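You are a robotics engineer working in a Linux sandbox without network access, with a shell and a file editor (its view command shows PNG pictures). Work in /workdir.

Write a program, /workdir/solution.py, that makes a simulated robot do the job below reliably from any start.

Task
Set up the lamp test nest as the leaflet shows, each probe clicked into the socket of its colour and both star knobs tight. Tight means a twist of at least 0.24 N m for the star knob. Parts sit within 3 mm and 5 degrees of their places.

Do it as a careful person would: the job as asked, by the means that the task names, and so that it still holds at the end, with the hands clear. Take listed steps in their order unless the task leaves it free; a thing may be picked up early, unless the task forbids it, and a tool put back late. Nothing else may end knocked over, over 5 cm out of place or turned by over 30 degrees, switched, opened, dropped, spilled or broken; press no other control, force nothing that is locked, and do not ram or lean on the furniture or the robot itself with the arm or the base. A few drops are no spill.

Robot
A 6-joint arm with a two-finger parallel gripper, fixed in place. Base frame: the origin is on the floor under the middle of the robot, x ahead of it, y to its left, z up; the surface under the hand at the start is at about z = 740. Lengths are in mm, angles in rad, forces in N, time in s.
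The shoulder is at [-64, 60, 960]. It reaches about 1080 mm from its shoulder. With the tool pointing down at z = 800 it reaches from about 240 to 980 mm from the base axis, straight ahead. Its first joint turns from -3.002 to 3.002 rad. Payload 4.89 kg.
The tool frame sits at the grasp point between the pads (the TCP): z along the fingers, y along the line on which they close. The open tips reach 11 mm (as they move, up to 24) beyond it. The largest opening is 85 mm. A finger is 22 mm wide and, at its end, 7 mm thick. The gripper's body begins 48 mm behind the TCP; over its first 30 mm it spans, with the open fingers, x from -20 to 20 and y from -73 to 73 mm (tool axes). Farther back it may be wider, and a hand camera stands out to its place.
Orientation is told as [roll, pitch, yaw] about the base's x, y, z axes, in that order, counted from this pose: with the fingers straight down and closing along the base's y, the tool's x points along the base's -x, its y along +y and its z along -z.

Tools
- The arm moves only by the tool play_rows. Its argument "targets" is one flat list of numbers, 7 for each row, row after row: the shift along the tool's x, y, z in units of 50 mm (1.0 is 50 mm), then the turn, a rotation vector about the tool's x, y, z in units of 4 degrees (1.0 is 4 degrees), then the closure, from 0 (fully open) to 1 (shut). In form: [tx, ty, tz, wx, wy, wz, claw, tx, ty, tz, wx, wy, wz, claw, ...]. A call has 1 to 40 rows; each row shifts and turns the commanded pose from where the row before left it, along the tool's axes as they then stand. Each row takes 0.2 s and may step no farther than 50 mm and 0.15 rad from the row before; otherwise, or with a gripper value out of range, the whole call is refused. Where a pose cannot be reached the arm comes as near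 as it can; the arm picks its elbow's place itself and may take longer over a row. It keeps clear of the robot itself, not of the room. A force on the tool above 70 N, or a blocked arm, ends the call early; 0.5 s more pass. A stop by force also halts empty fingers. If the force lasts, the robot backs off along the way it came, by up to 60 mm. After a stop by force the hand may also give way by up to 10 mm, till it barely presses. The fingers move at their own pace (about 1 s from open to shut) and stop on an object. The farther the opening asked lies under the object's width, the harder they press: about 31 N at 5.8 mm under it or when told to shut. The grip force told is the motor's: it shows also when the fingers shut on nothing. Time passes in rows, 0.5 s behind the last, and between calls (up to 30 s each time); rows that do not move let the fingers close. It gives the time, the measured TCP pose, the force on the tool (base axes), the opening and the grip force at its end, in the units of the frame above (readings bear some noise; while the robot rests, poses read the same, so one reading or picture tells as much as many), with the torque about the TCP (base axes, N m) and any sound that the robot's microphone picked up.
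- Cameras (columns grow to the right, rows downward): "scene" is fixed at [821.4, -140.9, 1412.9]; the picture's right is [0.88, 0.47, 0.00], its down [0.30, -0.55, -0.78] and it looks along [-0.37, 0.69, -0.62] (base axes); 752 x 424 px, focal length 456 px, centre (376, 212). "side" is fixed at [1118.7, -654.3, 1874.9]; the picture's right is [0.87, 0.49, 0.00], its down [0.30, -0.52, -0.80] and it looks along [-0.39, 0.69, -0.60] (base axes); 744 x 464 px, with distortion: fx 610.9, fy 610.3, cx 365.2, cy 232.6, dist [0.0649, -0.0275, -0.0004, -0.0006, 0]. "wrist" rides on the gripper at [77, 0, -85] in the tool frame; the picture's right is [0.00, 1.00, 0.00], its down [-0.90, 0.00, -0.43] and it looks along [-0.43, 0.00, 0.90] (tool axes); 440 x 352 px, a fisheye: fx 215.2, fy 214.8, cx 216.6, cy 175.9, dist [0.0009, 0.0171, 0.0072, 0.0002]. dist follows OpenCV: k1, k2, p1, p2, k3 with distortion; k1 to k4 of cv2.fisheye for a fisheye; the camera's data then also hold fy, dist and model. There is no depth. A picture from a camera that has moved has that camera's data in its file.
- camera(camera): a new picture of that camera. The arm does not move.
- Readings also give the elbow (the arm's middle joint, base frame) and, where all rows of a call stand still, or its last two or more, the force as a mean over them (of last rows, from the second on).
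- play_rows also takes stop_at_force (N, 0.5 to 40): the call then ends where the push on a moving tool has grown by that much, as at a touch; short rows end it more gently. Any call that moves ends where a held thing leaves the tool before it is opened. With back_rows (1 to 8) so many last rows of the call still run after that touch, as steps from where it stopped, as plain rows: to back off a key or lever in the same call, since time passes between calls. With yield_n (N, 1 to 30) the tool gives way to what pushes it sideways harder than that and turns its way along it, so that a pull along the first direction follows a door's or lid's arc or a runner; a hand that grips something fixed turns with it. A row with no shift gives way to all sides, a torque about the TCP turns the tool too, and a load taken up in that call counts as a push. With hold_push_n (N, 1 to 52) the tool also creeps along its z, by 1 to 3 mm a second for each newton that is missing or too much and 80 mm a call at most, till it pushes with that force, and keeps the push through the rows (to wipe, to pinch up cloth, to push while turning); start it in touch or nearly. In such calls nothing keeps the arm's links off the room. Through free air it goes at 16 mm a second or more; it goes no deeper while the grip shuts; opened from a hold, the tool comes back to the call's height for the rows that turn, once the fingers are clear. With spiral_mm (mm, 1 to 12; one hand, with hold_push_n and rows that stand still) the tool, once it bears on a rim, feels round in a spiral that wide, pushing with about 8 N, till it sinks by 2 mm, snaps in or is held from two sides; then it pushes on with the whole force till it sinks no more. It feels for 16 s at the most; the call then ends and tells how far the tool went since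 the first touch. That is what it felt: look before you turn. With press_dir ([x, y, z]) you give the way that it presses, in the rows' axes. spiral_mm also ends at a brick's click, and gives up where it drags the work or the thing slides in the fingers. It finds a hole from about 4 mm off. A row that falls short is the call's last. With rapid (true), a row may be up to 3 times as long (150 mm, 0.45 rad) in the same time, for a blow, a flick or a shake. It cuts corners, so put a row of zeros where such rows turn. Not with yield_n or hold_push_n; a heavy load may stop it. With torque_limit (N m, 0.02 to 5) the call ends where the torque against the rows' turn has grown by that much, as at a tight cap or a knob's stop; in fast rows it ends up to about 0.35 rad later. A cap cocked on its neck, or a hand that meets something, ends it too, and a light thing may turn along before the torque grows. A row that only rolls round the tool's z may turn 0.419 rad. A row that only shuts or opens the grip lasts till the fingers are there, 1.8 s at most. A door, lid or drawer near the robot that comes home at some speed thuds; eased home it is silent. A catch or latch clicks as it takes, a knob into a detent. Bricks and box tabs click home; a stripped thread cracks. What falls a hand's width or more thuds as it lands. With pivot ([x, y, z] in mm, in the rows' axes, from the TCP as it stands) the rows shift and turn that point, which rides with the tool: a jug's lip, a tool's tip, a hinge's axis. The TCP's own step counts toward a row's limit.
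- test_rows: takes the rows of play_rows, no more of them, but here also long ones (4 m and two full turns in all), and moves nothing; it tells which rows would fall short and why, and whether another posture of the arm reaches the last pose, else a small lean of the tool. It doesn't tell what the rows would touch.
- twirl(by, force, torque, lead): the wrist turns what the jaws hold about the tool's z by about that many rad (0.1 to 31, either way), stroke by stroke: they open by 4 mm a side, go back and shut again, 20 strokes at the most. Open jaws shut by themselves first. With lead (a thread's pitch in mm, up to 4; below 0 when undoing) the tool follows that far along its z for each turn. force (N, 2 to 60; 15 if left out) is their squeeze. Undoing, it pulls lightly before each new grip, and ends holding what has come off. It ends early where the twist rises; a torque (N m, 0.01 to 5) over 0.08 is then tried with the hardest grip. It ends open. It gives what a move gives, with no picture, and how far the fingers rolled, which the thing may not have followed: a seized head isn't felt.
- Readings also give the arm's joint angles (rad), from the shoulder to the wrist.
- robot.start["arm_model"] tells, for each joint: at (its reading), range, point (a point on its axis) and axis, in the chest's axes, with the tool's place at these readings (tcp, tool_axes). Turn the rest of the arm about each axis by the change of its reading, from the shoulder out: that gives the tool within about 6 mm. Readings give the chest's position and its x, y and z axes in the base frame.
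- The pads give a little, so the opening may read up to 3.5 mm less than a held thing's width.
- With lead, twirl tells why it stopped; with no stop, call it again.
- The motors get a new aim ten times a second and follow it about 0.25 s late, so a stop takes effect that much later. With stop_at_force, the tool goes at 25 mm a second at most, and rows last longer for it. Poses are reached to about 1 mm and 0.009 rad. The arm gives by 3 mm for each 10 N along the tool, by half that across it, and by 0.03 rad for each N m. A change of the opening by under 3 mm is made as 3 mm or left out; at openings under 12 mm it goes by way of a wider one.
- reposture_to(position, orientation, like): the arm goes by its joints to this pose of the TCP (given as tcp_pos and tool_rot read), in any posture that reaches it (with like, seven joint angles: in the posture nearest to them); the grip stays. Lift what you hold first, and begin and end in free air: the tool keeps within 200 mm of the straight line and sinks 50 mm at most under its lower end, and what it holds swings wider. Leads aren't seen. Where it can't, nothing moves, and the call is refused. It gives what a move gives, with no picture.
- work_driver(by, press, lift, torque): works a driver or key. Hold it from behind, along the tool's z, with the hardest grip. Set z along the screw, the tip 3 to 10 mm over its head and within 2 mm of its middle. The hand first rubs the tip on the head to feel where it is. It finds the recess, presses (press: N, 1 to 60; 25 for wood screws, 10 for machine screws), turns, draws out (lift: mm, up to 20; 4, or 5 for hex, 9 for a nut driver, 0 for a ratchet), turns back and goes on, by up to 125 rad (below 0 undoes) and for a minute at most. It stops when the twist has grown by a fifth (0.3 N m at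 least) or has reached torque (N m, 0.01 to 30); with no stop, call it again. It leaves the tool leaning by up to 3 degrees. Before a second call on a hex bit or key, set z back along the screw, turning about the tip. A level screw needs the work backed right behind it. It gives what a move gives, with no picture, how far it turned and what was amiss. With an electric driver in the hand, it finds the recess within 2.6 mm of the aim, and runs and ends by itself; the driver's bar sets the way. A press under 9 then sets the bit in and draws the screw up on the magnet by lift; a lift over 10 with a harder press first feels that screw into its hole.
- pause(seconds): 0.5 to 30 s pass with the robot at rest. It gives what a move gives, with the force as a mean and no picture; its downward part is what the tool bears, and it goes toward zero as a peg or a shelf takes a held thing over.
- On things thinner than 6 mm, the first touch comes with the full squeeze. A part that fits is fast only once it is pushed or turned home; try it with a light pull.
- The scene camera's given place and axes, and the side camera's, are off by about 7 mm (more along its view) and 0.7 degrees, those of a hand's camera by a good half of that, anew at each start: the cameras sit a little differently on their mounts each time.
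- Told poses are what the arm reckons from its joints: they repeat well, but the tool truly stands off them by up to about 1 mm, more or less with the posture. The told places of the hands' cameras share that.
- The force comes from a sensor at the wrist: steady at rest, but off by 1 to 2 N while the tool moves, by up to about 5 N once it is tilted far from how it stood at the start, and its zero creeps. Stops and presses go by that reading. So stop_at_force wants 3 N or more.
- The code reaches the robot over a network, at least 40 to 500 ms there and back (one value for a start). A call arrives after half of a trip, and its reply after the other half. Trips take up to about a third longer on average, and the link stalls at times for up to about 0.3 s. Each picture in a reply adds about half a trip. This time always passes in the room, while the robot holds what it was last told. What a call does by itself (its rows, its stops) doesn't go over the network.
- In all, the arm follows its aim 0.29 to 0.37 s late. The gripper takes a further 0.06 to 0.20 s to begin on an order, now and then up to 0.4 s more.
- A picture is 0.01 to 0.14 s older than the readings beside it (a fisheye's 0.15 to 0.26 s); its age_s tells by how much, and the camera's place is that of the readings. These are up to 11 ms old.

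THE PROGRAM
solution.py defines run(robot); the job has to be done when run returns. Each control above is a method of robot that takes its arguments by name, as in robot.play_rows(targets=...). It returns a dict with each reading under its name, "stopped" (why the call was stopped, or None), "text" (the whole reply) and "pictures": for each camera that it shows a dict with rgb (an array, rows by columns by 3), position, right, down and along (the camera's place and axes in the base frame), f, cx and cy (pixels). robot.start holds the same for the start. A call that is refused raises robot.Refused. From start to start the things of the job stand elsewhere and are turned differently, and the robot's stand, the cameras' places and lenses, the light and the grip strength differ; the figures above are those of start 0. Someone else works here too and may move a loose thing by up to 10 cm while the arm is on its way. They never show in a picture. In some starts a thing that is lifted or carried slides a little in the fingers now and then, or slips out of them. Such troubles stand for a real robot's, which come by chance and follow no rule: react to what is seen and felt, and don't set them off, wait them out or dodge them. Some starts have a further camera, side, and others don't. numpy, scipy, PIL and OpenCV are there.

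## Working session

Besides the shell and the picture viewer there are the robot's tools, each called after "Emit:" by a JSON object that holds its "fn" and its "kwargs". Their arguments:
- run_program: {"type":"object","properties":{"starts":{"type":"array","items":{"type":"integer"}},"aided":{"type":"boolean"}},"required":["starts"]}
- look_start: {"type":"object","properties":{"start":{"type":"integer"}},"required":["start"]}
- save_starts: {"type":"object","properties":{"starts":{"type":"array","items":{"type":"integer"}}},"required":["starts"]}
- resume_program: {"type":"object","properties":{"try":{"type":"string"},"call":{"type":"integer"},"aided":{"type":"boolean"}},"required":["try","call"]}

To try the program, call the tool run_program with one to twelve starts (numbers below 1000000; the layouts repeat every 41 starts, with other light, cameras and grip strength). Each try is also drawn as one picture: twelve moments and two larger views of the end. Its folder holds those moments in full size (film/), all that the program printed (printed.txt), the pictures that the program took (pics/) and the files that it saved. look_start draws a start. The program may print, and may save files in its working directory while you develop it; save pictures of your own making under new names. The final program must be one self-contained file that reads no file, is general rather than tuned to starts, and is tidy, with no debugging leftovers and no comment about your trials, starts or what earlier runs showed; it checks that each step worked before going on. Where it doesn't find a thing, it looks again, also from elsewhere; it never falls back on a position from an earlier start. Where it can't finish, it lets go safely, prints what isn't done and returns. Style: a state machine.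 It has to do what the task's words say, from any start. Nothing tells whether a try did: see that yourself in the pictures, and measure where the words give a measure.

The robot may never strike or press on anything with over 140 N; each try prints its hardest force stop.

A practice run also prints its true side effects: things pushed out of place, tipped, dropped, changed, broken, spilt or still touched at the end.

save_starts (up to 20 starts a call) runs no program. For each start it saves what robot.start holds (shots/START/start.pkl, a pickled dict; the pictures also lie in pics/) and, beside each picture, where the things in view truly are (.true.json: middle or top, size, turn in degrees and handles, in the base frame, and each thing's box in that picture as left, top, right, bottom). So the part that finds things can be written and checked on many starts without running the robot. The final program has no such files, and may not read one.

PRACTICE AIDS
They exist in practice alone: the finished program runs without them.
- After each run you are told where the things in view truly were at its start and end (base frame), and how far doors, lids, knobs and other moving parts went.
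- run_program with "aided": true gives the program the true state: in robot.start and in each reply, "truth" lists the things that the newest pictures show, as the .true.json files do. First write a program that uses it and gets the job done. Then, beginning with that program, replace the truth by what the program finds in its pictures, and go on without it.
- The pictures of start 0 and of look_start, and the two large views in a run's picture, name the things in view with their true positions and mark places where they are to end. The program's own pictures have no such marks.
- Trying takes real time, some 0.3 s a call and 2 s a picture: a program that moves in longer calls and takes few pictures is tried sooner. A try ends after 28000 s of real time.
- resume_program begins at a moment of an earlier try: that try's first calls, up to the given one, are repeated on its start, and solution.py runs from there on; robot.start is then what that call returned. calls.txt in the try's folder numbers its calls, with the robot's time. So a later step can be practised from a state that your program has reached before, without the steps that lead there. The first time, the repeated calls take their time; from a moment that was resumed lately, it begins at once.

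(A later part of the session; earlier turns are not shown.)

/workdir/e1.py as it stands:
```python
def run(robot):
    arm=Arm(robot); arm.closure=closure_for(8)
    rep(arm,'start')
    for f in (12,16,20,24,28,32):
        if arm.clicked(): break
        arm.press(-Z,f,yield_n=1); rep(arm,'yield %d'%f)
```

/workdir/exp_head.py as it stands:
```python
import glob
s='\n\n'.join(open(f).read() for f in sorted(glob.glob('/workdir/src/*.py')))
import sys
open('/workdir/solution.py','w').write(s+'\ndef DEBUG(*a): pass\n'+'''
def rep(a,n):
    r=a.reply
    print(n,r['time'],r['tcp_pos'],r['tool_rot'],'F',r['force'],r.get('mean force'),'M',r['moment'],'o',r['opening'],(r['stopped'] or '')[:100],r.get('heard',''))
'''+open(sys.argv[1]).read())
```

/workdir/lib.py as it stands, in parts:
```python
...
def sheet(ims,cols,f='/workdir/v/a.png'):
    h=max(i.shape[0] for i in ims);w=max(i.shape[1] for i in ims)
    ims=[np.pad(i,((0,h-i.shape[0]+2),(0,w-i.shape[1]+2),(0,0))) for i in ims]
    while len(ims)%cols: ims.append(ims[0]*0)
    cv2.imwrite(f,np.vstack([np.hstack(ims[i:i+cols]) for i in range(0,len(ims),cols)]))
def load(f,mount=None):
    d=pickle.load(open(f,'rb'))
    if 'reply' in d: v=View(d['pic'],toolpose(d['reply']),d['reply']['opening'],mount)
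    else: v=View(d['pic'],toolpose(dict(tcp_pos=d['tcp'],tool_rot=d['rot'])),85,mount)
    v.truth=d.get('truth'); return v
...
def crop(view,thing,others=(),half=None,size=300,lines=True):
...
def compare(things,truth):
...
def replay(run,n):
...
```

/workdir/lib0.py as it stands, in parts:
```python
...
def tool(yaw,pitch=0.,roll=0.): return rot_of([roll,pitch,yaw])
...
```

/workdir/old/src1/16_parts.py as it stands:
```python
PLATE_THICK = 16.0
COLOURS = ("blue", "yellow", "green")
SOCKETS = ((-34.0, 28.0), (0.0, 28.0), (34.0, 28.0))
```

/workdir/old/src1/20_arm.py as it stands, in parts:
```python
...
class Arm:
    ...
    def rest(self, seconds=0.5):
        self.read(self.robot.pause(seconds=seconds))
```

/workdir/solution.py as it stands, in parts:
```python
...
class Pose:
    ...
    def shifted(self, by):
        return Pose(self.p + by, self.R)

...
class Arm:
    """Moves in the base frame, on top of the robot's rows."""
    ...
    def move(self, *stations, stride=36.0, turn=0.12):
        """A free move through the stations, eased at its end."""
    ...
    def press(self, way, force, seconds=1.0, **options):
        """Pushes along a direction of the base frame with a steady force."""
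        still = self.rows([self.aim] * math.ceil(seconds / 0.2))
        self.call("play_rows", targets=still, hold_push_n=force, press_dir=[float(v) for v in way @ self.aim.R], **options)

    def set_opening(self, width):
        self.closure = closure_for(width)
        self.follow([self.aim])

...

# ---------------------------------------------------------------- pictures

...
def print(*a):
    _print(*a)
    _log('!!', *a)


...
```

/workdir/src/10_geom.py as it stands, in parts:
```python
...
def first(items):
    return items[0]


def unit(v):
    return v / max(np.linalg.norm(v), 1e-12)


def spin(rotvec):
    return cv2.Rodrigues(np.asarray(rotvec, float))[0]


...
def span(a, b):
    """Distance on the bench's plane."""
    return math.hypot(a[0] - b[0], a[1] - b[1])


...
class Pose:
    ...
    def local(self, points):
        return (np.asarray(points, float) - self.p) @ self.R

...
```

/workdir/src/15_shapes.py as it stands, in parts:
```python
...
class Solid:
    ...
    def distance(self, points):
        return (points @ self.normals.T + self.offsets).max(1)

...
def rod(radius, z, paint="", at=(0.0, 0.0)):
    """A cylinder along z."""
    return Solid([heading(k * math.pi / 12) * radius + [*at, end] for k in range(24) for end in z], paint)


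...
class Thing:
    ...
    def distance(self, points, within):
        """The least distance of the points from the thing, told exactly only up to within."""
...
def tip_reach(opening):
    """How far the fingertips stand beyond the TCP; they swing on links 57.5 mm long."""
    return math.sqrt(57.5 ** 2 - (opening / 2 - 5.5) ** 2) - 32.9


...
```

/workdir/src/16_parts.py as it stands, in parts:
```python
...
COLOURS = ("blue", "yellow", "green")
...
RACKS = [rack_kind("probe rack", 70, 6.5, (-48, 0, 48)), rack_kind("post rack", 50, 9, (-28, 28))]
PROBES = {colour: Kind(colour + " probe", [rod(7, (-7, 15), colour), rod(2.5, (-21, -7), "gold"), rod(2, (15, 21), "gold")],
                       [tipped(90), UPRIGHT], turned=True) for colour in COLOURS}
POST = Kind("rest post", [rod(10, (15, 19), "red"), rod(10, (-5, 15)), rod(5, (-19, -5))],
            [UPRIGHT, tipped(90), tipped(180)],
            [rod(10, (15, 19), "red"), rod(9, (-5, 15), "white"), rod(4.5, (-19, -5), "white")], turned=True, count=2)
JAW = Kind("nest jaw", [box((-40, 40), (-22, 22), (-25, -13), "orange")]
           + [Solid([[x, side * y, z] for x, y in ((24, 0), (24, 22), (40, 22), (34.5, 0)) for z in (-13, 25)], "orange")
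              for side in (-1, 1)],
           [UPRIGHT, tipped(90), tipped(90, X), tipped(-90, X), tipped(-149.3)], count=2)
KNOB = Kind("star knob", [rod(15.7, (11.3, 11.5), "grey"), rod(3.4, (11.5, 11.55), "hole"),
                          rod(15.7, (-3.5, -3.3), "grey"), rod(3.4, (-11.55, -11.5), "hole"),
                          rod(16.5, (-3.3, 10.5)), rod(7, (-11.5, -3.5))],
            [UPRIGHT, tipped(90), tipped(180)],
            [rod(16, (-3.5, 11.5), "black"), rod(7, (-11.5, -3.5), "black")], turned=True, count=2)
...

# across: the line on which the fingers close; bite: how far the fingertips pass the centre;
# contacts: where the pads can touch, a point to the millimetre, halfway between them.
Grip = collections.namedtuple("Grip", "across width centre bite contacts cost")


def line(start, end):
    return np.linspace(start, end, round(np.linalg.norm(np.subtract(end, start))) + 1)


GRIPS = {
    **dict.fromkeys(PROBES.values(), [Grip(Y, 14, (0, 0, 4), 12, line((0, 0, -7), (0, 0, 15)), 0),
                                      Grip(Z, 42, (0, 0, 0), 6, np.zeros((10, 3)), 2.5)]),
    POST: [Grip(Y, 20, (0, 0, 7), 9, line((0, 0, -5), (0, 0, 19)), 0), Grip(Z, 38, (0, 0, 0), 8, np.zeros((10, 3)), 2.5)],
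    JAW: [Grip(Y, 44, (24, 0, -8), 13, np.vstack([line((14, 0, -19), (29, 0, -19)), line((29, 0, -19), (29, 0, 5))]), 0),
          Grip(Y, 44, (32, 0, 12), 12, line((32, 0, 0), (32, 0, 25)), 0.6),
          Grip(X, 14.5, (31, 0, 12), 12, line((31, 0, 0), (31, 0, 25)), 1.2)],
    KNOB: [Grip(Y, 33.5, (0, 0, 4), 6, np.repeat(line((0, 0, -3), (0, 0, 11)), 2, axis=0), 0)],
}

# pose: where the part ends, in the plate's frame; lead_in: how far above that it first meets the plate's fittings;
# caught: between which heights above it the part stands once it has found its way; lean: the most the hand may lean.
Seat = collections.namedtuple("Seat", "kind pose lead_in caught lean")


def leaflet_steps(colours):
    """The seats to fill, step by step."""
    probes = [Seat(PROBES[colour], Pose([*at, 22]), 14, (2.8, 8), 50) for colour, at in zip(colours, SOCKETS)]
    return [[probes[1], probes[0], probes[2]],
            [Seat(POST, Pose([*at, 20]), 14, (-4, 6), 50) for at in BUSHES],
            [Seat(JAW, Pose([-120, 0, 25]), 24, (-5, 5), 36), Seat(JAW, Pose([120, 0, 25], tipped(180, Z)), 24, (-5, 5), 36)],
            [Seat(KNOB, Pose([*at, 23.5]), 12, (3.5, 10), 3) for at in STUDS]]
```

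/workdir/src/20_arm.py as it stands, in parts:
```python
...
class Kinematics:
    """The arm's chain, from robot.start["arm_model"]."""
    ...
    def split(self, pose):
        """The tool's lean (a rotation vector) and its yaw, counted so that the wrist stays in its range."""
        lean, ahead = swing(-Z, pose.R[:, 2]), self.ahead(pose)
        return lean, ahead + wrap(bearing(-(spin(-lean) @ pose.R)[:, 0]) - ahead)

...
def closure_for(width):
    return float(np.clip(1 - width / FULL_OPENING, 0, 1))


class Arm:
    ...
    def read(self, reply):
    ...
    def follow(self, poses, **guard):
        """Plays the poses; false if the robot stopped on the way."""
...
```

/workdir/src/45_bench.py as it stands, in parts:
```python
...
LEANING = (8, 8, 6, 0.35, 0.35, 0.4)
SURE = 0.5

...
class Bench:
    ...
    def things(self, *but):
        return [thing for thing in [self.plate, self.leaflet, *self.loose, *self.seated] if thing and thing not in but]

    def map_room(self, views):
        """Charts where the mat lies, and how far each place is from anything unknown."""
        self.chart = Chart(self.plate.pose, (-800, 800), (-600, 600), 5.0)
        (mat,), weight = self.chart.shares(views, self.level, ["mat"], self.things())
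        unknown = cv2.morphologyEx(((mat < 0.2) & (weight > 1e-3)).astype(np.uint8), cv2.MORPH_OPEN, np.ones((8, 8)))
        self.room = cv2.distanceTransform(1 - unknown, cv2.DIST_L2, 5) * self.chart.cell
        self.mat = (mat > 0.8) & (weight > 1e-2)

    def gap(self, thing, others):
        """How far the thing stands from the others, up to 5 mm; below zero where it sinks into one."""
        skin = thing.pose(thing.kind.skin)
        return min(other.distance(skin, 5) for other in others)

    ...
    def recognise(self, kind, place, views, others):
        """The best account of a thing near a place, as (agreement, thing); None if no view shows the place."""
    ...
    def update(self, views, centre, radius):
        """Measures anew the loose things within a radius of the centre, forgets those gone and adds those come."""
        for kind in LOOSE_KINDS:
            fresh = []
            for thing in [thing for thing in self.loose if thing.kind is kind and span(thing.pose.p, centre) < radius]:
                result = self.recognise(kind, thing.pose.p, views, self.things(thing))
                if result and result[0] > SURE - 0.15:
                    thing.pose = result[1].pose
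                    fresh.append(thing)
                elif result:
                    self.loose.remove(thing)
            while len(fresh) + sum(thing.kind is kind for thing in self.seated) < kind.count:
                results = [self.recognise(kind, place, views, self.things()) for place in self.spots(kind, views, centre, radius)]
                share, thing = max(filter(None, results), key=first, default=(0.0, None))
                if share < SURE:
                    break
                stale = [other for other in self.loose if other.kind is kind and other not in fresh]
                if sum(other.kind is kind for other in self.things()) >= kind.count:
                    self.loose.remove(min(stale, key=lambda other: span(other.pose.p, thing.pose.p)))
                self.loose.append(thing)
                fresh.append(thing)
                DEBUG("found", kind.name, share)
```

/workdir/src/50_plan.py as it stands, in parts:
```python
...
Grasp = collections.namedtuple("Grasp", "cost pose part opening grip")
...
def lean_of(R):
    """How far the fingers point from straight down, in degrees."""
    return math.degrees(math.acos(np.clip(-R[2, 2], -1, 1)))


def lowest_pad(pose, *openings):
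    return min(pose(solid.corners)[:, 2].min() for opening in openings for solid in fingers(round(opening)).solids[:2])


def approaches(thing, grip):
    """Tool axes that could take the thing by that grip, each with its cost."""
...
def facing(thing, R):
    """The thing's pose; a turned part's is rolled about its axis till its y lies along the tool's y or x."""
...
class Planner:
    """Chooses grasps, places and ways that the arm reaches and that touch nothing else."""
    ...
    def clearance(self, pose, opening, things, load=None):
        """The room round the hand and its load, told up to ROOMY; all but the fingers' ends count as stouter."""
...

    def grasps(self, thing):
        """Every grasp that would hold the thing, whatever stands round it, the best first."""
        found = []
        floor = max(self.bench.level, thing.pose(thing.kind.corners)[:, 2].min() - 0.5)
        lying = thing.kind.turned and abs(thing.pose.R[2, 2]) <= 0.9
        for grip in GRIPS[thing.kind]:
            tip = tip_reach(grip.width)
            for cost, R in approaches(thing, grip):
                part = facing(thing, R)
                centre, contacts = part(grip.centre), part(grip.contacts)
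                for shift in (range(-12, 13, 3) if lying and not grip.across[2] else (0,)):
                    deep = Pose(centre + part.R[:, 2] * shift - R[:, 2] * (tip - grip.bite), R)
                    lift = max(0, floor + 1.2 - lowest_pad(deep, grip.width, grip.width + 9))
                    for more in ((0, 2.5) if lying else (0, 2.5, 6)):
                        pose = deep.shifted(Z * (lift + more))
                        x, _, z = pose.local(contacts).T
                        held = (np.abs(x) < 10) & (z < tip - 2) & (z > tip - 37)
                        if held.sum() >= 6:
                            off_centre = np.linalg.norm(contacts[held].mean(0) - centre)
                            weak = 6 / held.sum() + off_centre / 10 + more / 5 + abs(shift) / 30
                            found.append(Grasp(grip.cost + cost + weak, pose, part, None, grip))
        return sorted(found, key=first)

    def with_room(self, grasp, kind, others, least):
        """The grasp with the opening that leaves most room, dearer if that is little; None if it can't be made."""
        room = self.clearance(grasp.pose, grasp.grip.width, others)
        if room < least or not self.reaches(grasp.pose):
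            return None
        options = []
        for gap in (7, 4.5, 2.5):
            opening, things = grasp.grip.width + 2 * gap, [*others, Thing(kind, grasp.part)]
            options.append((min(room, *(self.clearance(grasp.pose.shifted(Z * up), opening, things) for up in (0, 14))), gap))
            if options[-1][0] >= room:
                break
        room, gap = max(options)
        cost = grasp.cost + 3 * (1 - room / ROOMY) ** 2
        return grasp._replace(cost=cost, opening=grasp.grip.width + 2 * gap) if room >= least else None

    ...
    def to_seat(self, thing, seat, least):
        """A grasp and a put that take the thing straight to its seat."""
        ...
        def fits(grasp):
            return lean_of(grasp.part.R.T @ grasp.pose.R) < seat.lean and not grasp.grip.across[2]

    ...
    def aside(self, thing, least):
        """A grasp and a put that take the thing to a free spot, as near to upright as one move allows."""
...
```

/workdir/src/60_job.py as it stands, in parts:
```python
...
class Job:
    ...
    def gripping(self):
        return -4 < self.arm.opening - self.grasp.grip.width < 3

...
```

View /workdir/v/a.png

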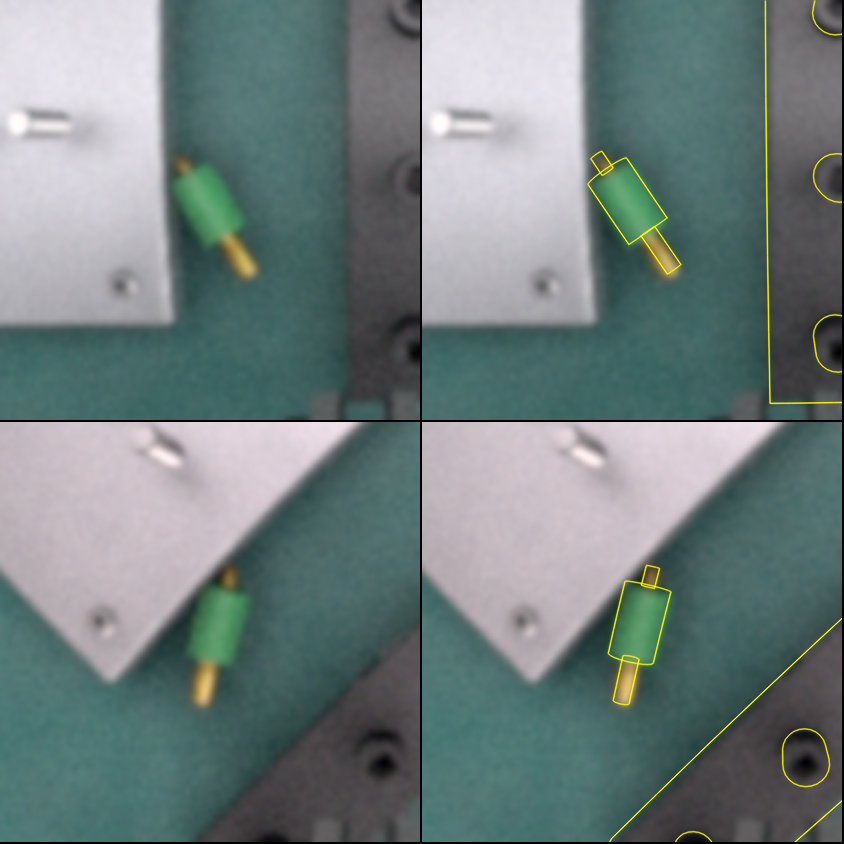

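```bash
cd /workdir; grep -E " (253|25[4-9]|27[0-9])\.[0-9] s" runs/016_start2/calls.txt; grep -n "TIGHTEN\|rose to" runs/016_start1/log.txt | cut -c1-150; grep twirl runs/016_start1/calls.txt; cp solution.py old/dev16.py
cat > e2.py <<'E'
import pickle
def run(robot):
    arm=Arm(robot); arm.closure=1.0
    rep(arm,'start')
    def snap(n):
        r=robot.camera(camera='wrist'); cv2.imwrite(n+'.png',r['pictures']['wrist']['rgb'][:,:,::-1]); print([t for t in r['truth'] if 'green' in t['name']])
    snap('a')
    for f in (6,10,12):
        arm.press(-Z,f,yield_n=1); rep(arm,'yield %d'%f)
    snap('b')
    arm.press(-Z,3,.6); rep(arm,'ease')
    arm.set_opening(23); rep(arm,'open'); snap('c')
    arm.move(arm.aim.shifted(Z*20),stride=7); snap('d')
E
python3 exp_head.py e2.py
```

```text
111 253.6 s play_rows
112 271.0 s play_rows
113 272.9 s play_rows
114 274.4 s play_rows
115 276.1 s play_rows
116 277.9 s play_rows
117 279.7 s play_rows
253:TIGHTEN star knob t=473 cpu=28 wall=391 
254:     r 646.6 [396.3, 593.5, 802.0] F [0.1, 0.5, 0.2] M [-0.07, 0.03, 0.0] o 49.1 0.0 the twist at the wrist rose to the torque asked for {'fingers
270:TIGHTEN star knob t=674 cpu=28 wall=537 
271:     r 847.9 [594.1, 395.3, 802.0] F [-0.2, 0.5, 0.5] M [-0.06, -0.01, 0.0] o 49.1 0.0 the twist at the wrist rose to the torque asked for {'finge
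243 542.2 s twirl
244 610.1 s twirl
245 646.6 s twirl
263 743.5 s twirl
264 811.5 s twirl
265 847.9 s twirl
```

Emit:
{"fn": "resume_program", "kwargs": {"try": "runs/016_start2", "call": 111, "aided": true}}

```text
start 2: the program ran to its end; ended at 266 s after 10 calls; force stops 0; side effects: none; picture: runs/017_start2/film.png
truly, at the start (base frame, mm): rest post middle [592.0, 661.0, 759.0], turned -131.0 degrees; nest jaw middle [521.0, 343.0, 765.0], turned -62.0 degrees; rest post middle [546.0, 601.0, 759.0], turned 76.0 degrees; nest jaw middle [674.0, 83.0, 765.0], turned 175.0 degrees; blue test probe middle [342.0, 569.0, 747.0], turned -110.0 degrees; yellow test probe middle [412.0, 757.0, 747.0], turned -159.0 degrees; green test probe middle [323.0, 607.0, 747.0], turned 141.0 degrees; star knob middle [824.0, 364.0, 751.0], turned 156.0 degrees; star knob middle [1028.0, 213.0, 751.0], turned -162.0 degrees
truly, at the end (base frame, mm): rest post middle [592.0, 661.0, 759.0], turned -131.0 degrees; nest jaw middle [521.0, 343.0, 765.0], turned -62.0 degrees; rest post middle [546.0, 601.0, 759.0], turned 76.0 degrees; nest jaw middle [674.0, 83.0, 765.0], turned 175.0 degrees; blue test probe middle [632.0, 468.0, 778.0], turned -160.0 degrees; yellow test probe middle [656.0, 444.0, 778.0], turned -160.0 degrees; green test probe middle [680.0, 417.0, 790.0], turned -133.0 degrees; star knob middle [824.0, 364.0, 751.0], turned 156.0 degrees; star knob middle [1028.0, 213.0, 751.0], turned -162.0 degrees; leaflet middle [810.0, 670.0, 873.0], turned -36.0 degrees; probe rack middle [477.0, 612.0, 752.0], turned -45.0 degrees; post rack middle [413.0, 675.0, 752.0], turned -45.0 degrees
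start 253.6 [668.3, 408.4, 807.0] [-0.005, -0.583, 0.79] F [1.6, -0.2, 1.8] None M [-0.1, 0.29, 0.09] o 14.0 stopped in row 8: the force on the tool changed by as much as was asked; the commanded pose now lies 
[{'name': 'green test probe', 'centre': [681.0, 421.0, 788.0], 'size': [14.0, 14.0, 42.0], 'yaw': -133.0, 'tilt': 1, 'foot_top_z': [767.0, 810.0]}]
yield 6 255.8 [668.3, 408.2, 807.1] [-0.003, -0.587, 0.789] F [1.3, -0.8, 6.1] [2.07, -0.22, 5.11] M [-0.06, 0.27, 0.12] o 14.0  
yield 10 257.7 [668.1, 408.5, 806.3] [-0.004, -0.59, 0.789] F [0.7, -0.5, 9.9] [0.85, -0.68, 8.76] M [-0.12, 0.28, 0.09] o 14.0  
yield 12 259.6 [668.0, 408.3, 805.4] [-0.007, -0.595, 0.79] F [2.4, -0.6, 11.2] [1.05, -0.73, 10.92] M [-0.03, 0.18, 0.1] o 14.0  
[{'name': 'green test probe', 'centre': [680.0, 420.0, 787.0], 'size': [14.0, 14.0, 42.0], 'yaw': -133.0, 'tilt': 1, 'foot_top_z': [766.0, 809.0]}]
ease 261.5 [668.1, 408.4, 805.5] [-0.005, -0.59, 0.789] F [4.4, 0.6, 3.8] [4.17, 0.61, 5.36] M [-0.1, 0.18, 0.07] o 14.0  
open 262.7 [667.1, 408.5, 804.5] [0.002, -0.583, 0.786] F [1.0, 0.1, 1.8] [2.2, 0.13, 2.36] M [-0.15, 0.27, 0.07] o 23.6  
[{'name': 'green test probe', 'centre': [680.0, 417.0, 790.0], 'size': [14.0, 14.0, 42.0], 'yaw': -133.0, 'tilt': 9, 'foot_top_z': [767.0, 812.0]}]
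[{'name': 'green test probe', 'centre': [680.0, 417.0, 790.0], 'size': [14.0, 14.0, 42.0], 'yaw': -133.0, 'tilt': 9, 'foot_top_z': [767.0, 812.0]}]
```

```bash
cd /workdir; cat > e3.py <<'E'
def run(robot):
    arm=Arm(robot); arm.closure=closure_for(arm.opening)
    rep(arm,'start')
    def snap():
        r=robot.camera(camera='wrist'); print('   ',[(t['centre'],t['yaw']) for t in r['truth'] if 'knob' in t['name'] and t['centre'][2]>770])
    snap(); arm.set_opening(0); rep(arm,'shut'); snap()
    for i in range(12):
        p=arm.aim@Pose(np.zeros(3),spin(Z*.02))
        arm.follow([p,p,p,p]); rep(arm,'turn %d'%i); snap()
E
python3 exp_head.py e3.py
```

```text
(no output)
```

Emit:
{"fn": "resume_program", "kwargs": {"try": "runs/016_start1", "call": 245, "aided": true}}

```text
start 1: the program ran to its end; ended at 668 s after 27 calls; force stops 0; side effects: tn knob is still touched; picture: runs/018_start1/film.png
truly, at the start (base frame, mm): rest post middle [209.0, 817.0, 759.0], turned -53.0 degrees; nest jaw middle [685.0, 265.0, 765.0], turned 156.0 degrees; rest post middle [462.0, 727.0, 759.0], turned 96.0 degrees; nest jaw middle [808.0, 432.0, 765.0], turned -15.0 degrees; blue test probe middle [306.0, 526.0, 747.0], turned -134.0 degrees; yellow test probe middle [330.0, 591.0, 752.0], turned 150.0 degrees; green test probe middle [309.0, 830.0, 747.0], turned -125.0 degrees; star knob middle [765.0, 282.0, 751.0], turned -44.0 degrees; star knob middle [642.0, 543.0, 751.0], turned -109.0 degrees; post rack middle [272.0, 746.0, 752.0], turned -45.0 degrees; probe rack middle [336.0, 682.0, 752.0], turned -45.0 degrees
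truly, at the end (base frame, mm): rest post middle [515.0, 441.0, 776.0], turned -24.0 degrees; nest jaw middle [410.0, 579.0, 781.0], turned -45.0 degrees; rest post middle [441.0, 515.0, 776.0], turned 142.0 degrees; nest jaw middle [580.0, 410.0, 781.0], turned 135.0 degrees; blue test probe middle [491.0, 539.0, 778.0], turned -134.0 degrees; yellow test probe middle [515.0, 515.0, 778.0], turned -136.0 degrees; green test probe middle [539.0, 491.0, 778.0], turned -145.0 degrees; star knob middle [765.0, 282.0, 751.0], turned -44.0 degrees; star knob middle [396.0, 594.0, 779.0], turned -77.0 degrees; probe rack middle [336.0, 682.0, 752.0], turned -45.0 degrees; post rack middle [272.0, 746.0, 752.0], turned -45.0 degrees; leaflet middle [696.0, 728.0, 873.0], turned -37.0 degrees
start 646.6 [396.3, 593.3, 802.2] [0.002, -0.016, 0.599] F [0.1, 0.5, 0.2] [0.35, 0.72, -0.06] M [-0.07, 0.03, 0.0] o 49.1 the twist at the wrist rose to the torque asked for 
    [([396.0, 594.0, 779.0], -72.0)]
shut 648.2 [396.3, 593.3, 802.3] [0.002, -0.016, 0.599] F [0.7, -0.4, 0.9] [0.35, 0.63, 0.18] M [-0.08, 0.28, -0.17] o 32.7  
    [([396.0, 594.0, 779.0], -72.0)]
turn 0 649.9 [396.2, 593.2, 802.2] [0.002, -0.016, 0.585] F [0.3, 1.5, 0.1] [0.48, 0.5, 0.33] M [-0.37, -0.21, 0.22] o 32.7  
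    [([396.0, 594.0, 779.0], -72.0)]
turn 1 651.5 [396.3, 593.3, 802.2] [0.001, -0.014, 0.568] F [0.7, 1.0, -0.2] [0.48, 0.71, -0.04] M [-0.46, -0.07, 0.26] o 32.7  
    [([396.0, 594.0, 779.0], -72.0)]
turn 2 653.1 [396.2, 593.2, 802.1] [0.002, -0.014, 0.55] F [-0.8, -0.9, 1.0] [0.29, 0.37, 0.18] M [0.14, 0.05, 0.36] o 32.7  
    [([396.0, 594.0, 779.0], -73.0)]
turn 3 654.7 [396.2, 593.2, 802.1] [0.001, -0.014, 0.531] F [0.4, 0.9, 0.0] [0.47, 0.28, 0.34] M [0.08, -0.02, 0.45] o 32.7  
    [([396.0, 594.0, 779.0], -73.0)]
turn 4 656.3 [396.2, 593.2, 802.1] [0.002, -0.014, 0.511] F [-0.1, -1.0, 1.6] [0.41, 0.2, 0.43] M [-0.16, 0.13, 0.33] o 33.2  
    [([396.0, 594.0, 779.0], -74.0)]
turn 5 658.0 [396.2, 593.2, 802.1] [0.003, -0.014, 0.492] F [0.3, -0.8, 2.0] [0.37, 0.2, 0.53] M [-0.36, 0.12, 0.34] o 33.2  
    [([396.0, 594.0, 779.0], -74.0)]
turn 6 659.6 [396.1, 593.2, 802.0] [0.004, -0.014, 0.473] F [0.7, 0.3, 0.5] [0.39, 0.02, 0.68] M [-0.47, 0.04, 0.39] o 33.2  
    [([396.0, 594.0, 779.0], -75.0)]
turn 7 661.2 [396.1, 593.2, 801.9] [0.004, -0.014, 0.449] F [1.1, 1.3, 0.4] [0.75, 0.07, 0.53] M [-0.44, 0.0, 0.49] o 33.2  
    [([396.0, 594.0, 779.0], -75.0)]
turn 8 662.8 [396.0, 593.2, 801.9] [0.002, -0.014, 0.433] F [0.3, -0.9, 0.4] [0.63, -0.03, 0.63] M [0.28, 0.23, 0.35] o 33.2  
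    [([396.0, 594.0, 779.0], -76.0)]
turn 9 664.4 [396.0, 593.1, 801.9] [0.003, -0.014, 0.407] F [0.6, 0.6, 0.4] [0.46, -0.01, 0.57] M [-0.35, -0.02, 0.42] o 33.5  
    [([396.0, 594.0, 779.0], -76.0)]
turn 10 666.0 [395.9, 593.1, 801.8] [0.003, -0.014, 0.389] F [0.9, 1.2, 0.4] [0.31, -0.07, 0.68] M [-0.4, 0.02, 0.41] o 33.5  
    [([396.0, 594.0, 779.0], -77.0)]
turn 11 667.6 [395.9, 593.1, 801.8] [0.004, -0.014, 0.37] F [0.7, 1.3, 0.3] [0.34, 0.02, 0.59] M [-0.41, -0.01, 0.45] o 33.5  
    [([396.0, 594.0, 779.0], -77.0)]
```

```bash
cd /workdir; grep -h "rated.*rest post" runs/016_start{7,24,27,36}/log.txt | grep -v "1.0)\]$" | head -20; grep -A1 "^INSPECT rest" runs/016_start{7,27,36}/log.txt | grep -o "start[0-9]*\|#[0-9]* .*" | paste -s | cut -c1-900
```

```text
      rated #11 rest post [(0.62, 0.0)]
      rated #11 rest post [(0.62, 0.0)]
      rated #43 rest post [(0.45, 0.0)]
      rated #12 rest post [(0.45, 0.0)]
      rated #12 rest post [(0.45, 0.0)]
      rated #22 rest post [(0.45, 0.0)]
      rated #24 rest post [(0.46, 0.0)]
      rated #26 rest post [(0.75, 1.0), (0.36, 0.0)]
      rated #28 rest post [(-0.5, 1.0), (-0.58, 0.0), (-0.58, 0.0)]
      rated #11 rest post [(0.42, -0.0)]
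      rated #11 rest post [(0.42, -0.0)]
      rated #13 rest post [(0.55, 0.0)]
      rated #24 rest post [(0.48, -0.0)]
      rated #38 rest post [(0.48, 0.0)]
      rated #41 rest post [(0.44, -0.0)]
      rated #12 rest post [(0.49, 0.0)]
      rated #12 rest post [(0.49, 0.0)]
      rated #35 rest post [(0.52, 0.0)]
      rated #39 rest post [(0.41, -0.0)]
start7	start7	#39 probe rack [(0.83, 1.0), (0.83, 1.0)]	start7	start7	#43 post rack [(0.83, 1.0), (0.83, 1.0)]	start27	start27	#34 rest post [(0.95, 1.0)]	start27	start27	#38 probe rack [(0.85, 1.0), (0.85, 1.0)]	start27	start27	#41 star knob [(0.48, -0.0), (0.4, -0.0), (0.19, 1.0)]	start36	start36	#35 rest post [(0.96, 1.0)]	start36	start36	#39 star knob [(0.09, 1.0), (-24.51, 0.0), (-73.23, 0.0)]
```

```bash
cd /workdir; cat > h5.py <<'E'
from lib import *
import lib
ims=[]
for run,ns in [('016_start7',(42,43,44)),('016_start27',(37,38,39)),('016_start27',(40,41,42)),('016_start36',(38,39,40))]:
    _,b,_=replay(run,ns[-1]); t=[t for t in b.loose if t.kind is POST and abs(t.pose.R[2,2])<.5][0]
    for n in ns:
        v=replay(run,n)[0]
        ims+=[crop(v,t,b.things(t),half=36,size=230,lines=False),crop(v,t,b.things(t),half=36,size=230)]
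    print(compare([t],v.truth))
sheet(ims,6)
E
python3 h5.py
```

```text
['rest post d=[0.  1.9 1.2] tilt 90/90']
['rest post d=[-0.6 -0.3  0. ] tilt 90/90']
['rest post d=[-1.1  0.9 -0. ] tilt 90/90']
['rest post d=[ 0.7  2.1 -0.8] tilt 90/90']
```

View /workdir/v/a.png

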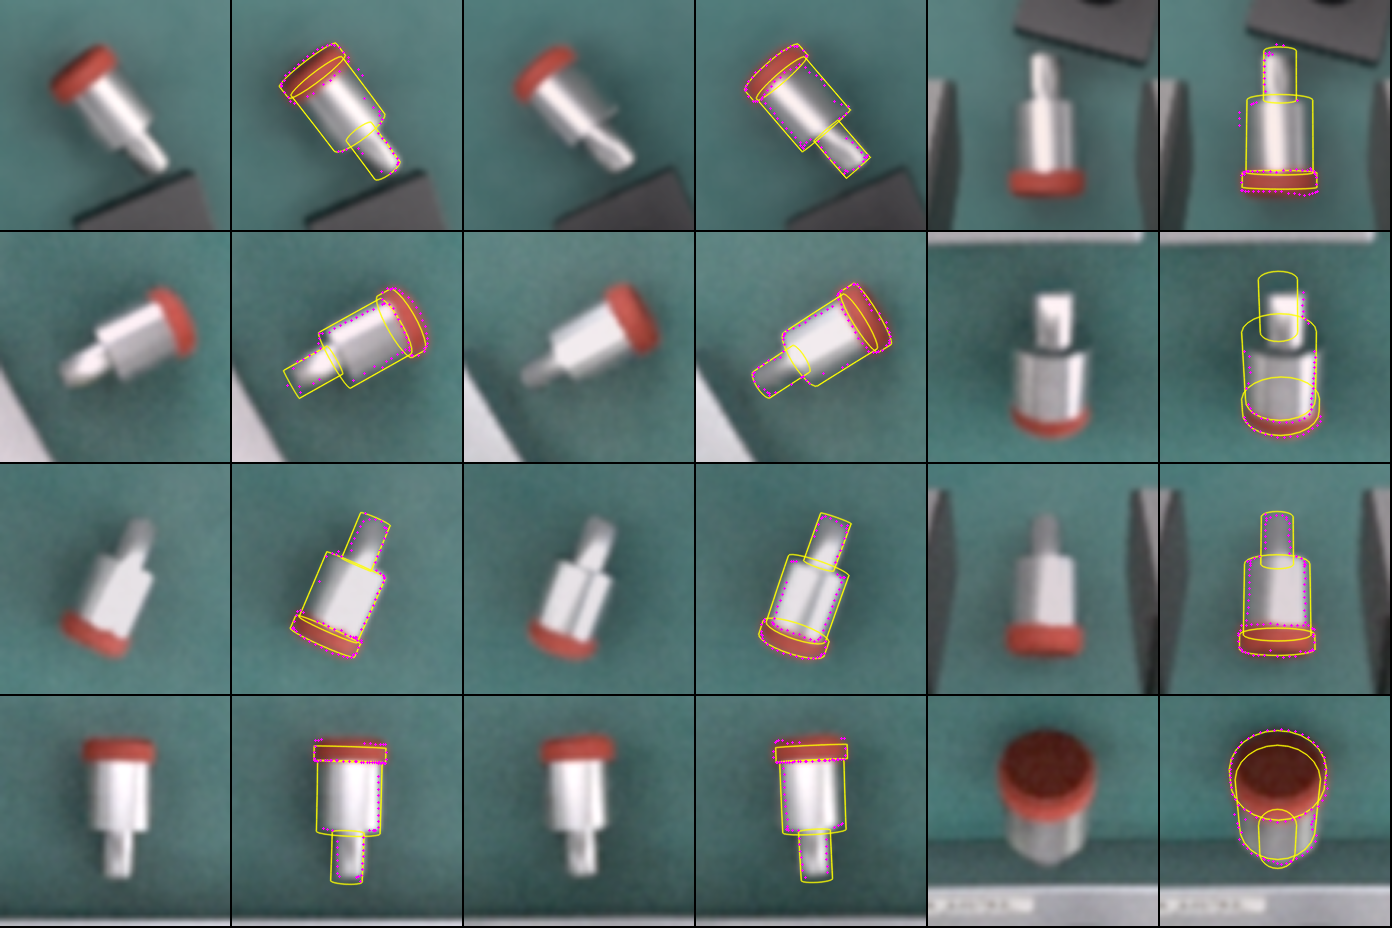

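```bash
cd /workdir; cat > h6.py <<'E'
from lib import *
import lib
cases=[]
for run,ns in [('016_start7',(42,43)),('016_start27',(37,38)),('016_start27',(40,41)),('016_start36',(38,39)),('016_start24',(21,22)),('016_start7',range(1,12)),('016_start24',range(1,13)),('016_start27',range(1,12)),('016_start36',range(1,13))]:
    _,b,_=replay(run,ns[-1]+1); m=Pose(*replay(run,14)[0].d['mount'])
    vs=[replay(run,n)[0] for n in ns]
    for v in vs: v.pose=v.tool@m
    tr=[t for v in vs for t in v.truth if t['name']=='rest post' and t['tilt']>80][0]
    cases.append((vs,b,tr))
for name,solids in [('9',[rod(9, (-5, 15), "white"), rod(4.5, (-19, -5), "white")]),('8',[rod(8, (-5, 15), "white"), rod(4, (-19, -5), "white")]),('7.3',[rod(7.3, (-5, 15), "white"), rod(3.6, (-18.5, -5), "white")]),('6.6',[rod(6.6, (-5, 15), "white"), rod(3.3, (-18.5, -5), "white")])]:
  for cap in (15,14.3):
    POST.lying=[rod(10,(cap,19),'red')]+solids; out=[]
    for vs,b,tr in cases:
        o=[t for t in b.things() if span(t.pose.p,tr['centre'])>10]
        r=b.recognise(POST,np.array(tr['centre'])+[2,-2,0],vs,o); out.append('%.2f/%.1f/%d'%(r[0],np.linalg.norm(r[1].pose.p-tr['centre']),180-lean_of(r[1].pose.R)))
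    print(name,cap,*out)
E
python3 h6.py
```

```text
9 15 0.45/2.4/89 0.48/0.7/89 0.43/1.4/90 0.42/2.2/90 0.46/0.4/89 0.61/2.8/90 0.44/1.2/90 0.44/2.3/90 0.48/1.7/89
9 14.3 0.49/2.4/89 0.50/0.7/89 0.45/1.4/90 0.51/1.5/89 0.46/0.4/89 0.63/2.8/90 0.45/1.2/89 0.44/2.3/90 0.50/1.7/89
8 15 0.57/2.6/89 0.59/1.1/89 0.57/2.0/90 0.48/2.3/90 0.51/1.3/89 0.65/2.9/90 0.50/0.9/90 0.47/3.2/90 0.56/1.8/89
8 14.3 0.60/2.6/89 0.61/1.0/89 0.58/1.9/90 0.59/1.5/89 0.50/1.2/89 0.69/2.8/90 0.52/0.9/89 0.47/3.2/90 0.58/1.7/89
7.3 15 0.62/3.1/89 0.67/1.3/89 0.64/2.0/90 0.56/2.3/90 0.56/1.4/89 0.70/3.0/90 0.52/0.8/90 0.54/3.7/90 0.60/1.7/89
7.3 14.3 0.66/2.9/89 0.66/1.2/89 0.65/2.0/90 0.65/1.4/89 0.54/1.4/89 0.70/3.0/90 0.50/0.8/90 0.54/3.8/90 0.61/1.7/89
6.6 15 0.61/3.2/89 0.61/1.4/89 0.61/2.2/90 0.57/2.2/90 0.60/0.9/89 0.67/3.1/90 0.52/0.9/90 0.55/4.0/90 0.58/1.8/89
6.6 14.3 0.63/3.1/89 0.65/1.3/89 0.61/2.1/90 0.65/1.4/89 0.59/1.0/89 0.66/3.2/90 0.50/0.8/90 0.54/3.9/90 0.58/1.8/89
```

```bash
cd /workdir; cat > ed.py <<'E'
def sub(p,a,b,n=1):
    p='/workdir/'+p; s=open(p).read(); assert s.count(a)>=1,(p,a); open(p,'w').write(s.replace(a,b,n))
def between(p,a,b,new):
    p='/workdir/'+p; s=open(p).read(); i=s.index(a); j=s.index(b,i) if b else len(s); open(p,'w').write(s[:i]+new+s[j:])
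E
python3 - <<'E'
from ed import *
p='src/16_parts.py'
sub(p,'[rod(10, (15, 19), "red"), rod(9, (-5, 15), "white"), rod(4.5, (-19, -5), "white")]','[rod(10, (14.3, 19), "red"), rod(7.5, (-5, 15), "white"), rod(3.7, (-18.5, -5), "white")]')
between(p,'# across: the line','def line','''# across: the line on which the fingers close; bite: how far the fingertips pass the centre;
# contacts: where the pads can touch, a point to the millimetre, halfway between them;
# seats: whether the part can be put into its seat by this grip.
Grip = collections.namedtuple("Grip", "across width centre bite contacts cost seats")


''')
between(p,'GRIPS = {','# pose: where','''GRIPS = {
    **dict.fromkeys(PROBES.values(), [
        Grip(Y, 14, (0, 0, 4), 12, line((0, 0, -7), (0, 0, 15)), 0, True),
        Grip(Y, 5, (0, 0, -16), 6, line((0, 0, -21), (0, 0, -8)), 1.8, False),
        Grip(Z, 42, (0, 0, 0), 6, np.zeros((10, 3)), 2.5, False)]),
    POST: [Grip(Y, 20, (0, 0, 7), 9, line((0, 0, -5), (0, 0, 19)), 0, True),
           Grip(Y, 10, (0, 0, -14), 8, line((0, 0, -19), (0, 0, -6)), 1.8, False),
           Grip(Z, 38, (0, 0, 0), 8, np.zeros((10, 3)), 2.5, False)],
    JAW: [Grip(Y, 44, (24, 0, -8), 13, np.vstack([line((14, 0, -19), (29, 0, -19)), line((29, 0, -19), (29, 0, 5))]), 0, True),
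          Grip(Y, 44, (32, 0, 12), 12, line((32, 0, 0), (32, 0, 25)), 0.6, True),
          Grip(X, 14.5, (31, 0, 12), 12, line((31, 0, 0), (31, 0, 25)), 1.2, True)],
    KNOB: [Grip(Y, 33.5, (0, 0, 4), 6, np.repeat(line((0, 0, -3), (0, 0, 11)), 2, axis=0), 0, True)],
}

''')
p='src/50_plan.py'
between(p,'    def grasps(self, thing):','    def with_room','''    def grasps(self, thing):
        """Every grasp that would hold the thing, whatever stands round it, the best first."""
        found = []
        floor = max(self.bench.level, thing.pose(thing.kind.corners)[:, 2].min() - 0.5)
        lying = thing.kind.turned and abs(thing.pose.R[2, 2]) <= 0.9
        shifts, lifts = (range(-15, 16, 3), (0, 2.5)) if lying else ((0,), (0, 2.5, 6))
        for grip in GRIPS[thing.kind]:
            tip = tip_reach(grip.width)
            for cost, R in approaches(thing, grip):
                part = facing(thing, R)
                centre, contacts = part(grip.centre), part(grip.contacts)
                sideways = unit(np.cross(R[:, 1], Z)) if grip.across[2] else part.R[:, 2]
                for shift in shifts:
                    deep = Pose(centre + sideways * shift - R[:, 2] * (tip - grip.bite), R)
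                    least = max(0, floor + 1.2 - lowest_pad(deep, grip.width, grip.width + 9))
                    for lift in lifts:
                        pose = deep.shifted(Z * (least + lift))
                        x, _, z = pose.local(contacts).T
                        held = (np.abs(x) < 10) & (z < tip - 2) & (z > tip - 37)
                        if held.sum() >= 5:
                            off_centre = np.linalg.norm(contacts[held].mean(0) - centre)
                            weak = 6 / held.sum() + off_centre / 10 + lift / 5 + abs(shift) / 30
                            found.append(Grasp(grip.cost + cost + weak, pose, part, None, grip))
        return sorted(found, key=first)

''')
sub(p,'''        room = self.clearance(grasp.pose, grasp.grip.width, others)
        if room < least''','''        x, y, z = grasp.pose.local(grasp.part(kind.skin)).T
        between_pads = (np.abs(x) < 12) & (z < tip_reach(grasp.grip.width) + 1) & (z > -12)
        if (np.abs(y[between_pads]) > grasp.grip.width / 2 + 2.5).any():
            return None
        room = self.clearance(grasp.pose, grasp.grip.width, others)
        if room < least''')
sub(p,'return lean_of(grasp.part.R.T @ grasp.pose.R) < seat.lean and not grasp.grip.across[2]','return grasp.grip.seats and lean_of(grasp.part.R.T @ grasp.pose.R) < seat.lean')
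sub('src/45_bench.py','SURE = 0.5','SURE = 0.45'); sub('src/45_bench.py','SURE - 0.15','SURE - 0.1')
sub('src/60_job.py','return -4 < self.arm.opening - self.grasp.grip.width < 3','return max(self.grasp.grip.width - 4, 2) < self.arm.opening < self.grasp.grip.width + 3')
E
cat >> lib.py <<'E'
def world(run,n):
    v,b,h=replay(run,n); m=Pose(*v.d['mount'])
    vs=[replay(run,i)[0] for i in range(1,12)]
    for x in vs: x.pose=x.tool@m
    b.map_room(vs); s=int(run.split('start')[1])%41
    return b,Planner(Kinematics(pickle.load(open('/workdir/shots/%d/start.pkl'%s,'rb'))),b),m
def topview(b,things,centre,half=70,size=280,extra=()):
    im=np.full((size,size,3),60,np.uint8); sc=size/(2*half); P=b.plate.pose
    for t,col in [(t,(200,200,200)) for t in b.things()]+[(t,(0,255,255)) for t in things]+[(t,(255,120,0)) for t in extra]:
        for s in t.kind.solids[:4] if t.kind.name=='fingers' else t.kind.solids:
            q=(P.local(t.pose(s.corners))-P.local(centre))[:,:2]*[sc,-sc]+size/2
            cv2.polylines(im,[cv2.convexHull(np.round(q).astype(np.int32))],True,col,1,cv2.LINE_AA)
    return im
E
cat > mc.py <<'E'
from lib import *
import sys,time
b,pl,m=world('016_start24',14); rng=np.random.default_rng(int(sys.argv[2])); mode=sys.argv[1]
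b.loose=[t for t in b.loose if t.kind in RACKS]; P=b.plate.pose; steps=leaflet_steps(COLOURS)
ims=[]; res=collections.Counter()
for k in range(int(sys.argv[3])):
    si=rng.integers(4) if mode=='plate' else rng.integers(2); seat=steps[si][-1]; kind=seat.kind
    b.seated=[Thing(s.kind,P@s.pose) for st in steps[:si+1] for s in st if s is not seat]
    while True:
        ri=rng.integers(len(kind.rests)); rest=kind.rests[ri]
        if kind in PROBES.values() and ri: continue
        if mode=='plate': p=P([seat.pose.p[0]+rng.normal()*35,np.clip(seat.pose.p[1]+rng.normal()*30,-55,55),0]); 
        else: p=P([rng.uniform(-330,200),rng.uniform(-100,100),-16])
        t=Thing(kind,Pose(p+rest.p+.2*Z,spin(Z*rng.uniform(0,6.28))@rest.R)); g=b.gap(t,b.things())
        if mode=='plate' and abs(P.local(p)[0])>165: continue
        if -0.1<g<(5 if mode=='plate' else 3) and min(t.distance(o.pose(o.kind.skin),5) for o in b.things(b.leaflet))>-.1: break
    b.loose.append(t); t0=time.time(); how='none'
    for least in (.8,-1.5):
        pair=pl.to_seat(t,seat,least) or pl.aside(t,least)
        if pair: how='ok' if least>0 else 'tight'; break
    res[kind.name[-5:],how]+=1
    if how=='none':
        im=topview(b,[t],t.pose.p); cv2.putText(im,'%s r%d %.0fs'%(kind.name,ri,time.time()-t0),(3,14),0,.45,(0,255,0)); ims.append(im)
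    b.loose.remove(t)
print(mode,sorted(res.items()))
if ims: sheet(ims[:15],5,'/workdir/v/%s.png'%mode)
E
(timeout 550 python3 mc.py plate 1 70 & timeout 550 python3 mc.py mat 1 70; wait)
```

```text
plate [((' knob', 'ok'), 16), ((' post', 'none'), 4), ((' post', 'ok'), 15), (('probe', 'ok'), 20), (('t jaw', 'none'), 5), (('t jaw', 'ok'), 10)]
mat [((' post', 'none'), 7), ((' post', 'ok'), 24), ((' post', 'tight'), 2), (('probe', 'ok'), 35), (('probe', 'tight'), 2)]
```

```bash
cd /workdir; python3 -c "
import cv2,numpy as np
cv2.imwrite('v/a.png',np.vstack([cv2.imread('v/plate.png'),cv2.imread('v/mat.png')]))"
```

```text
(no output)
```

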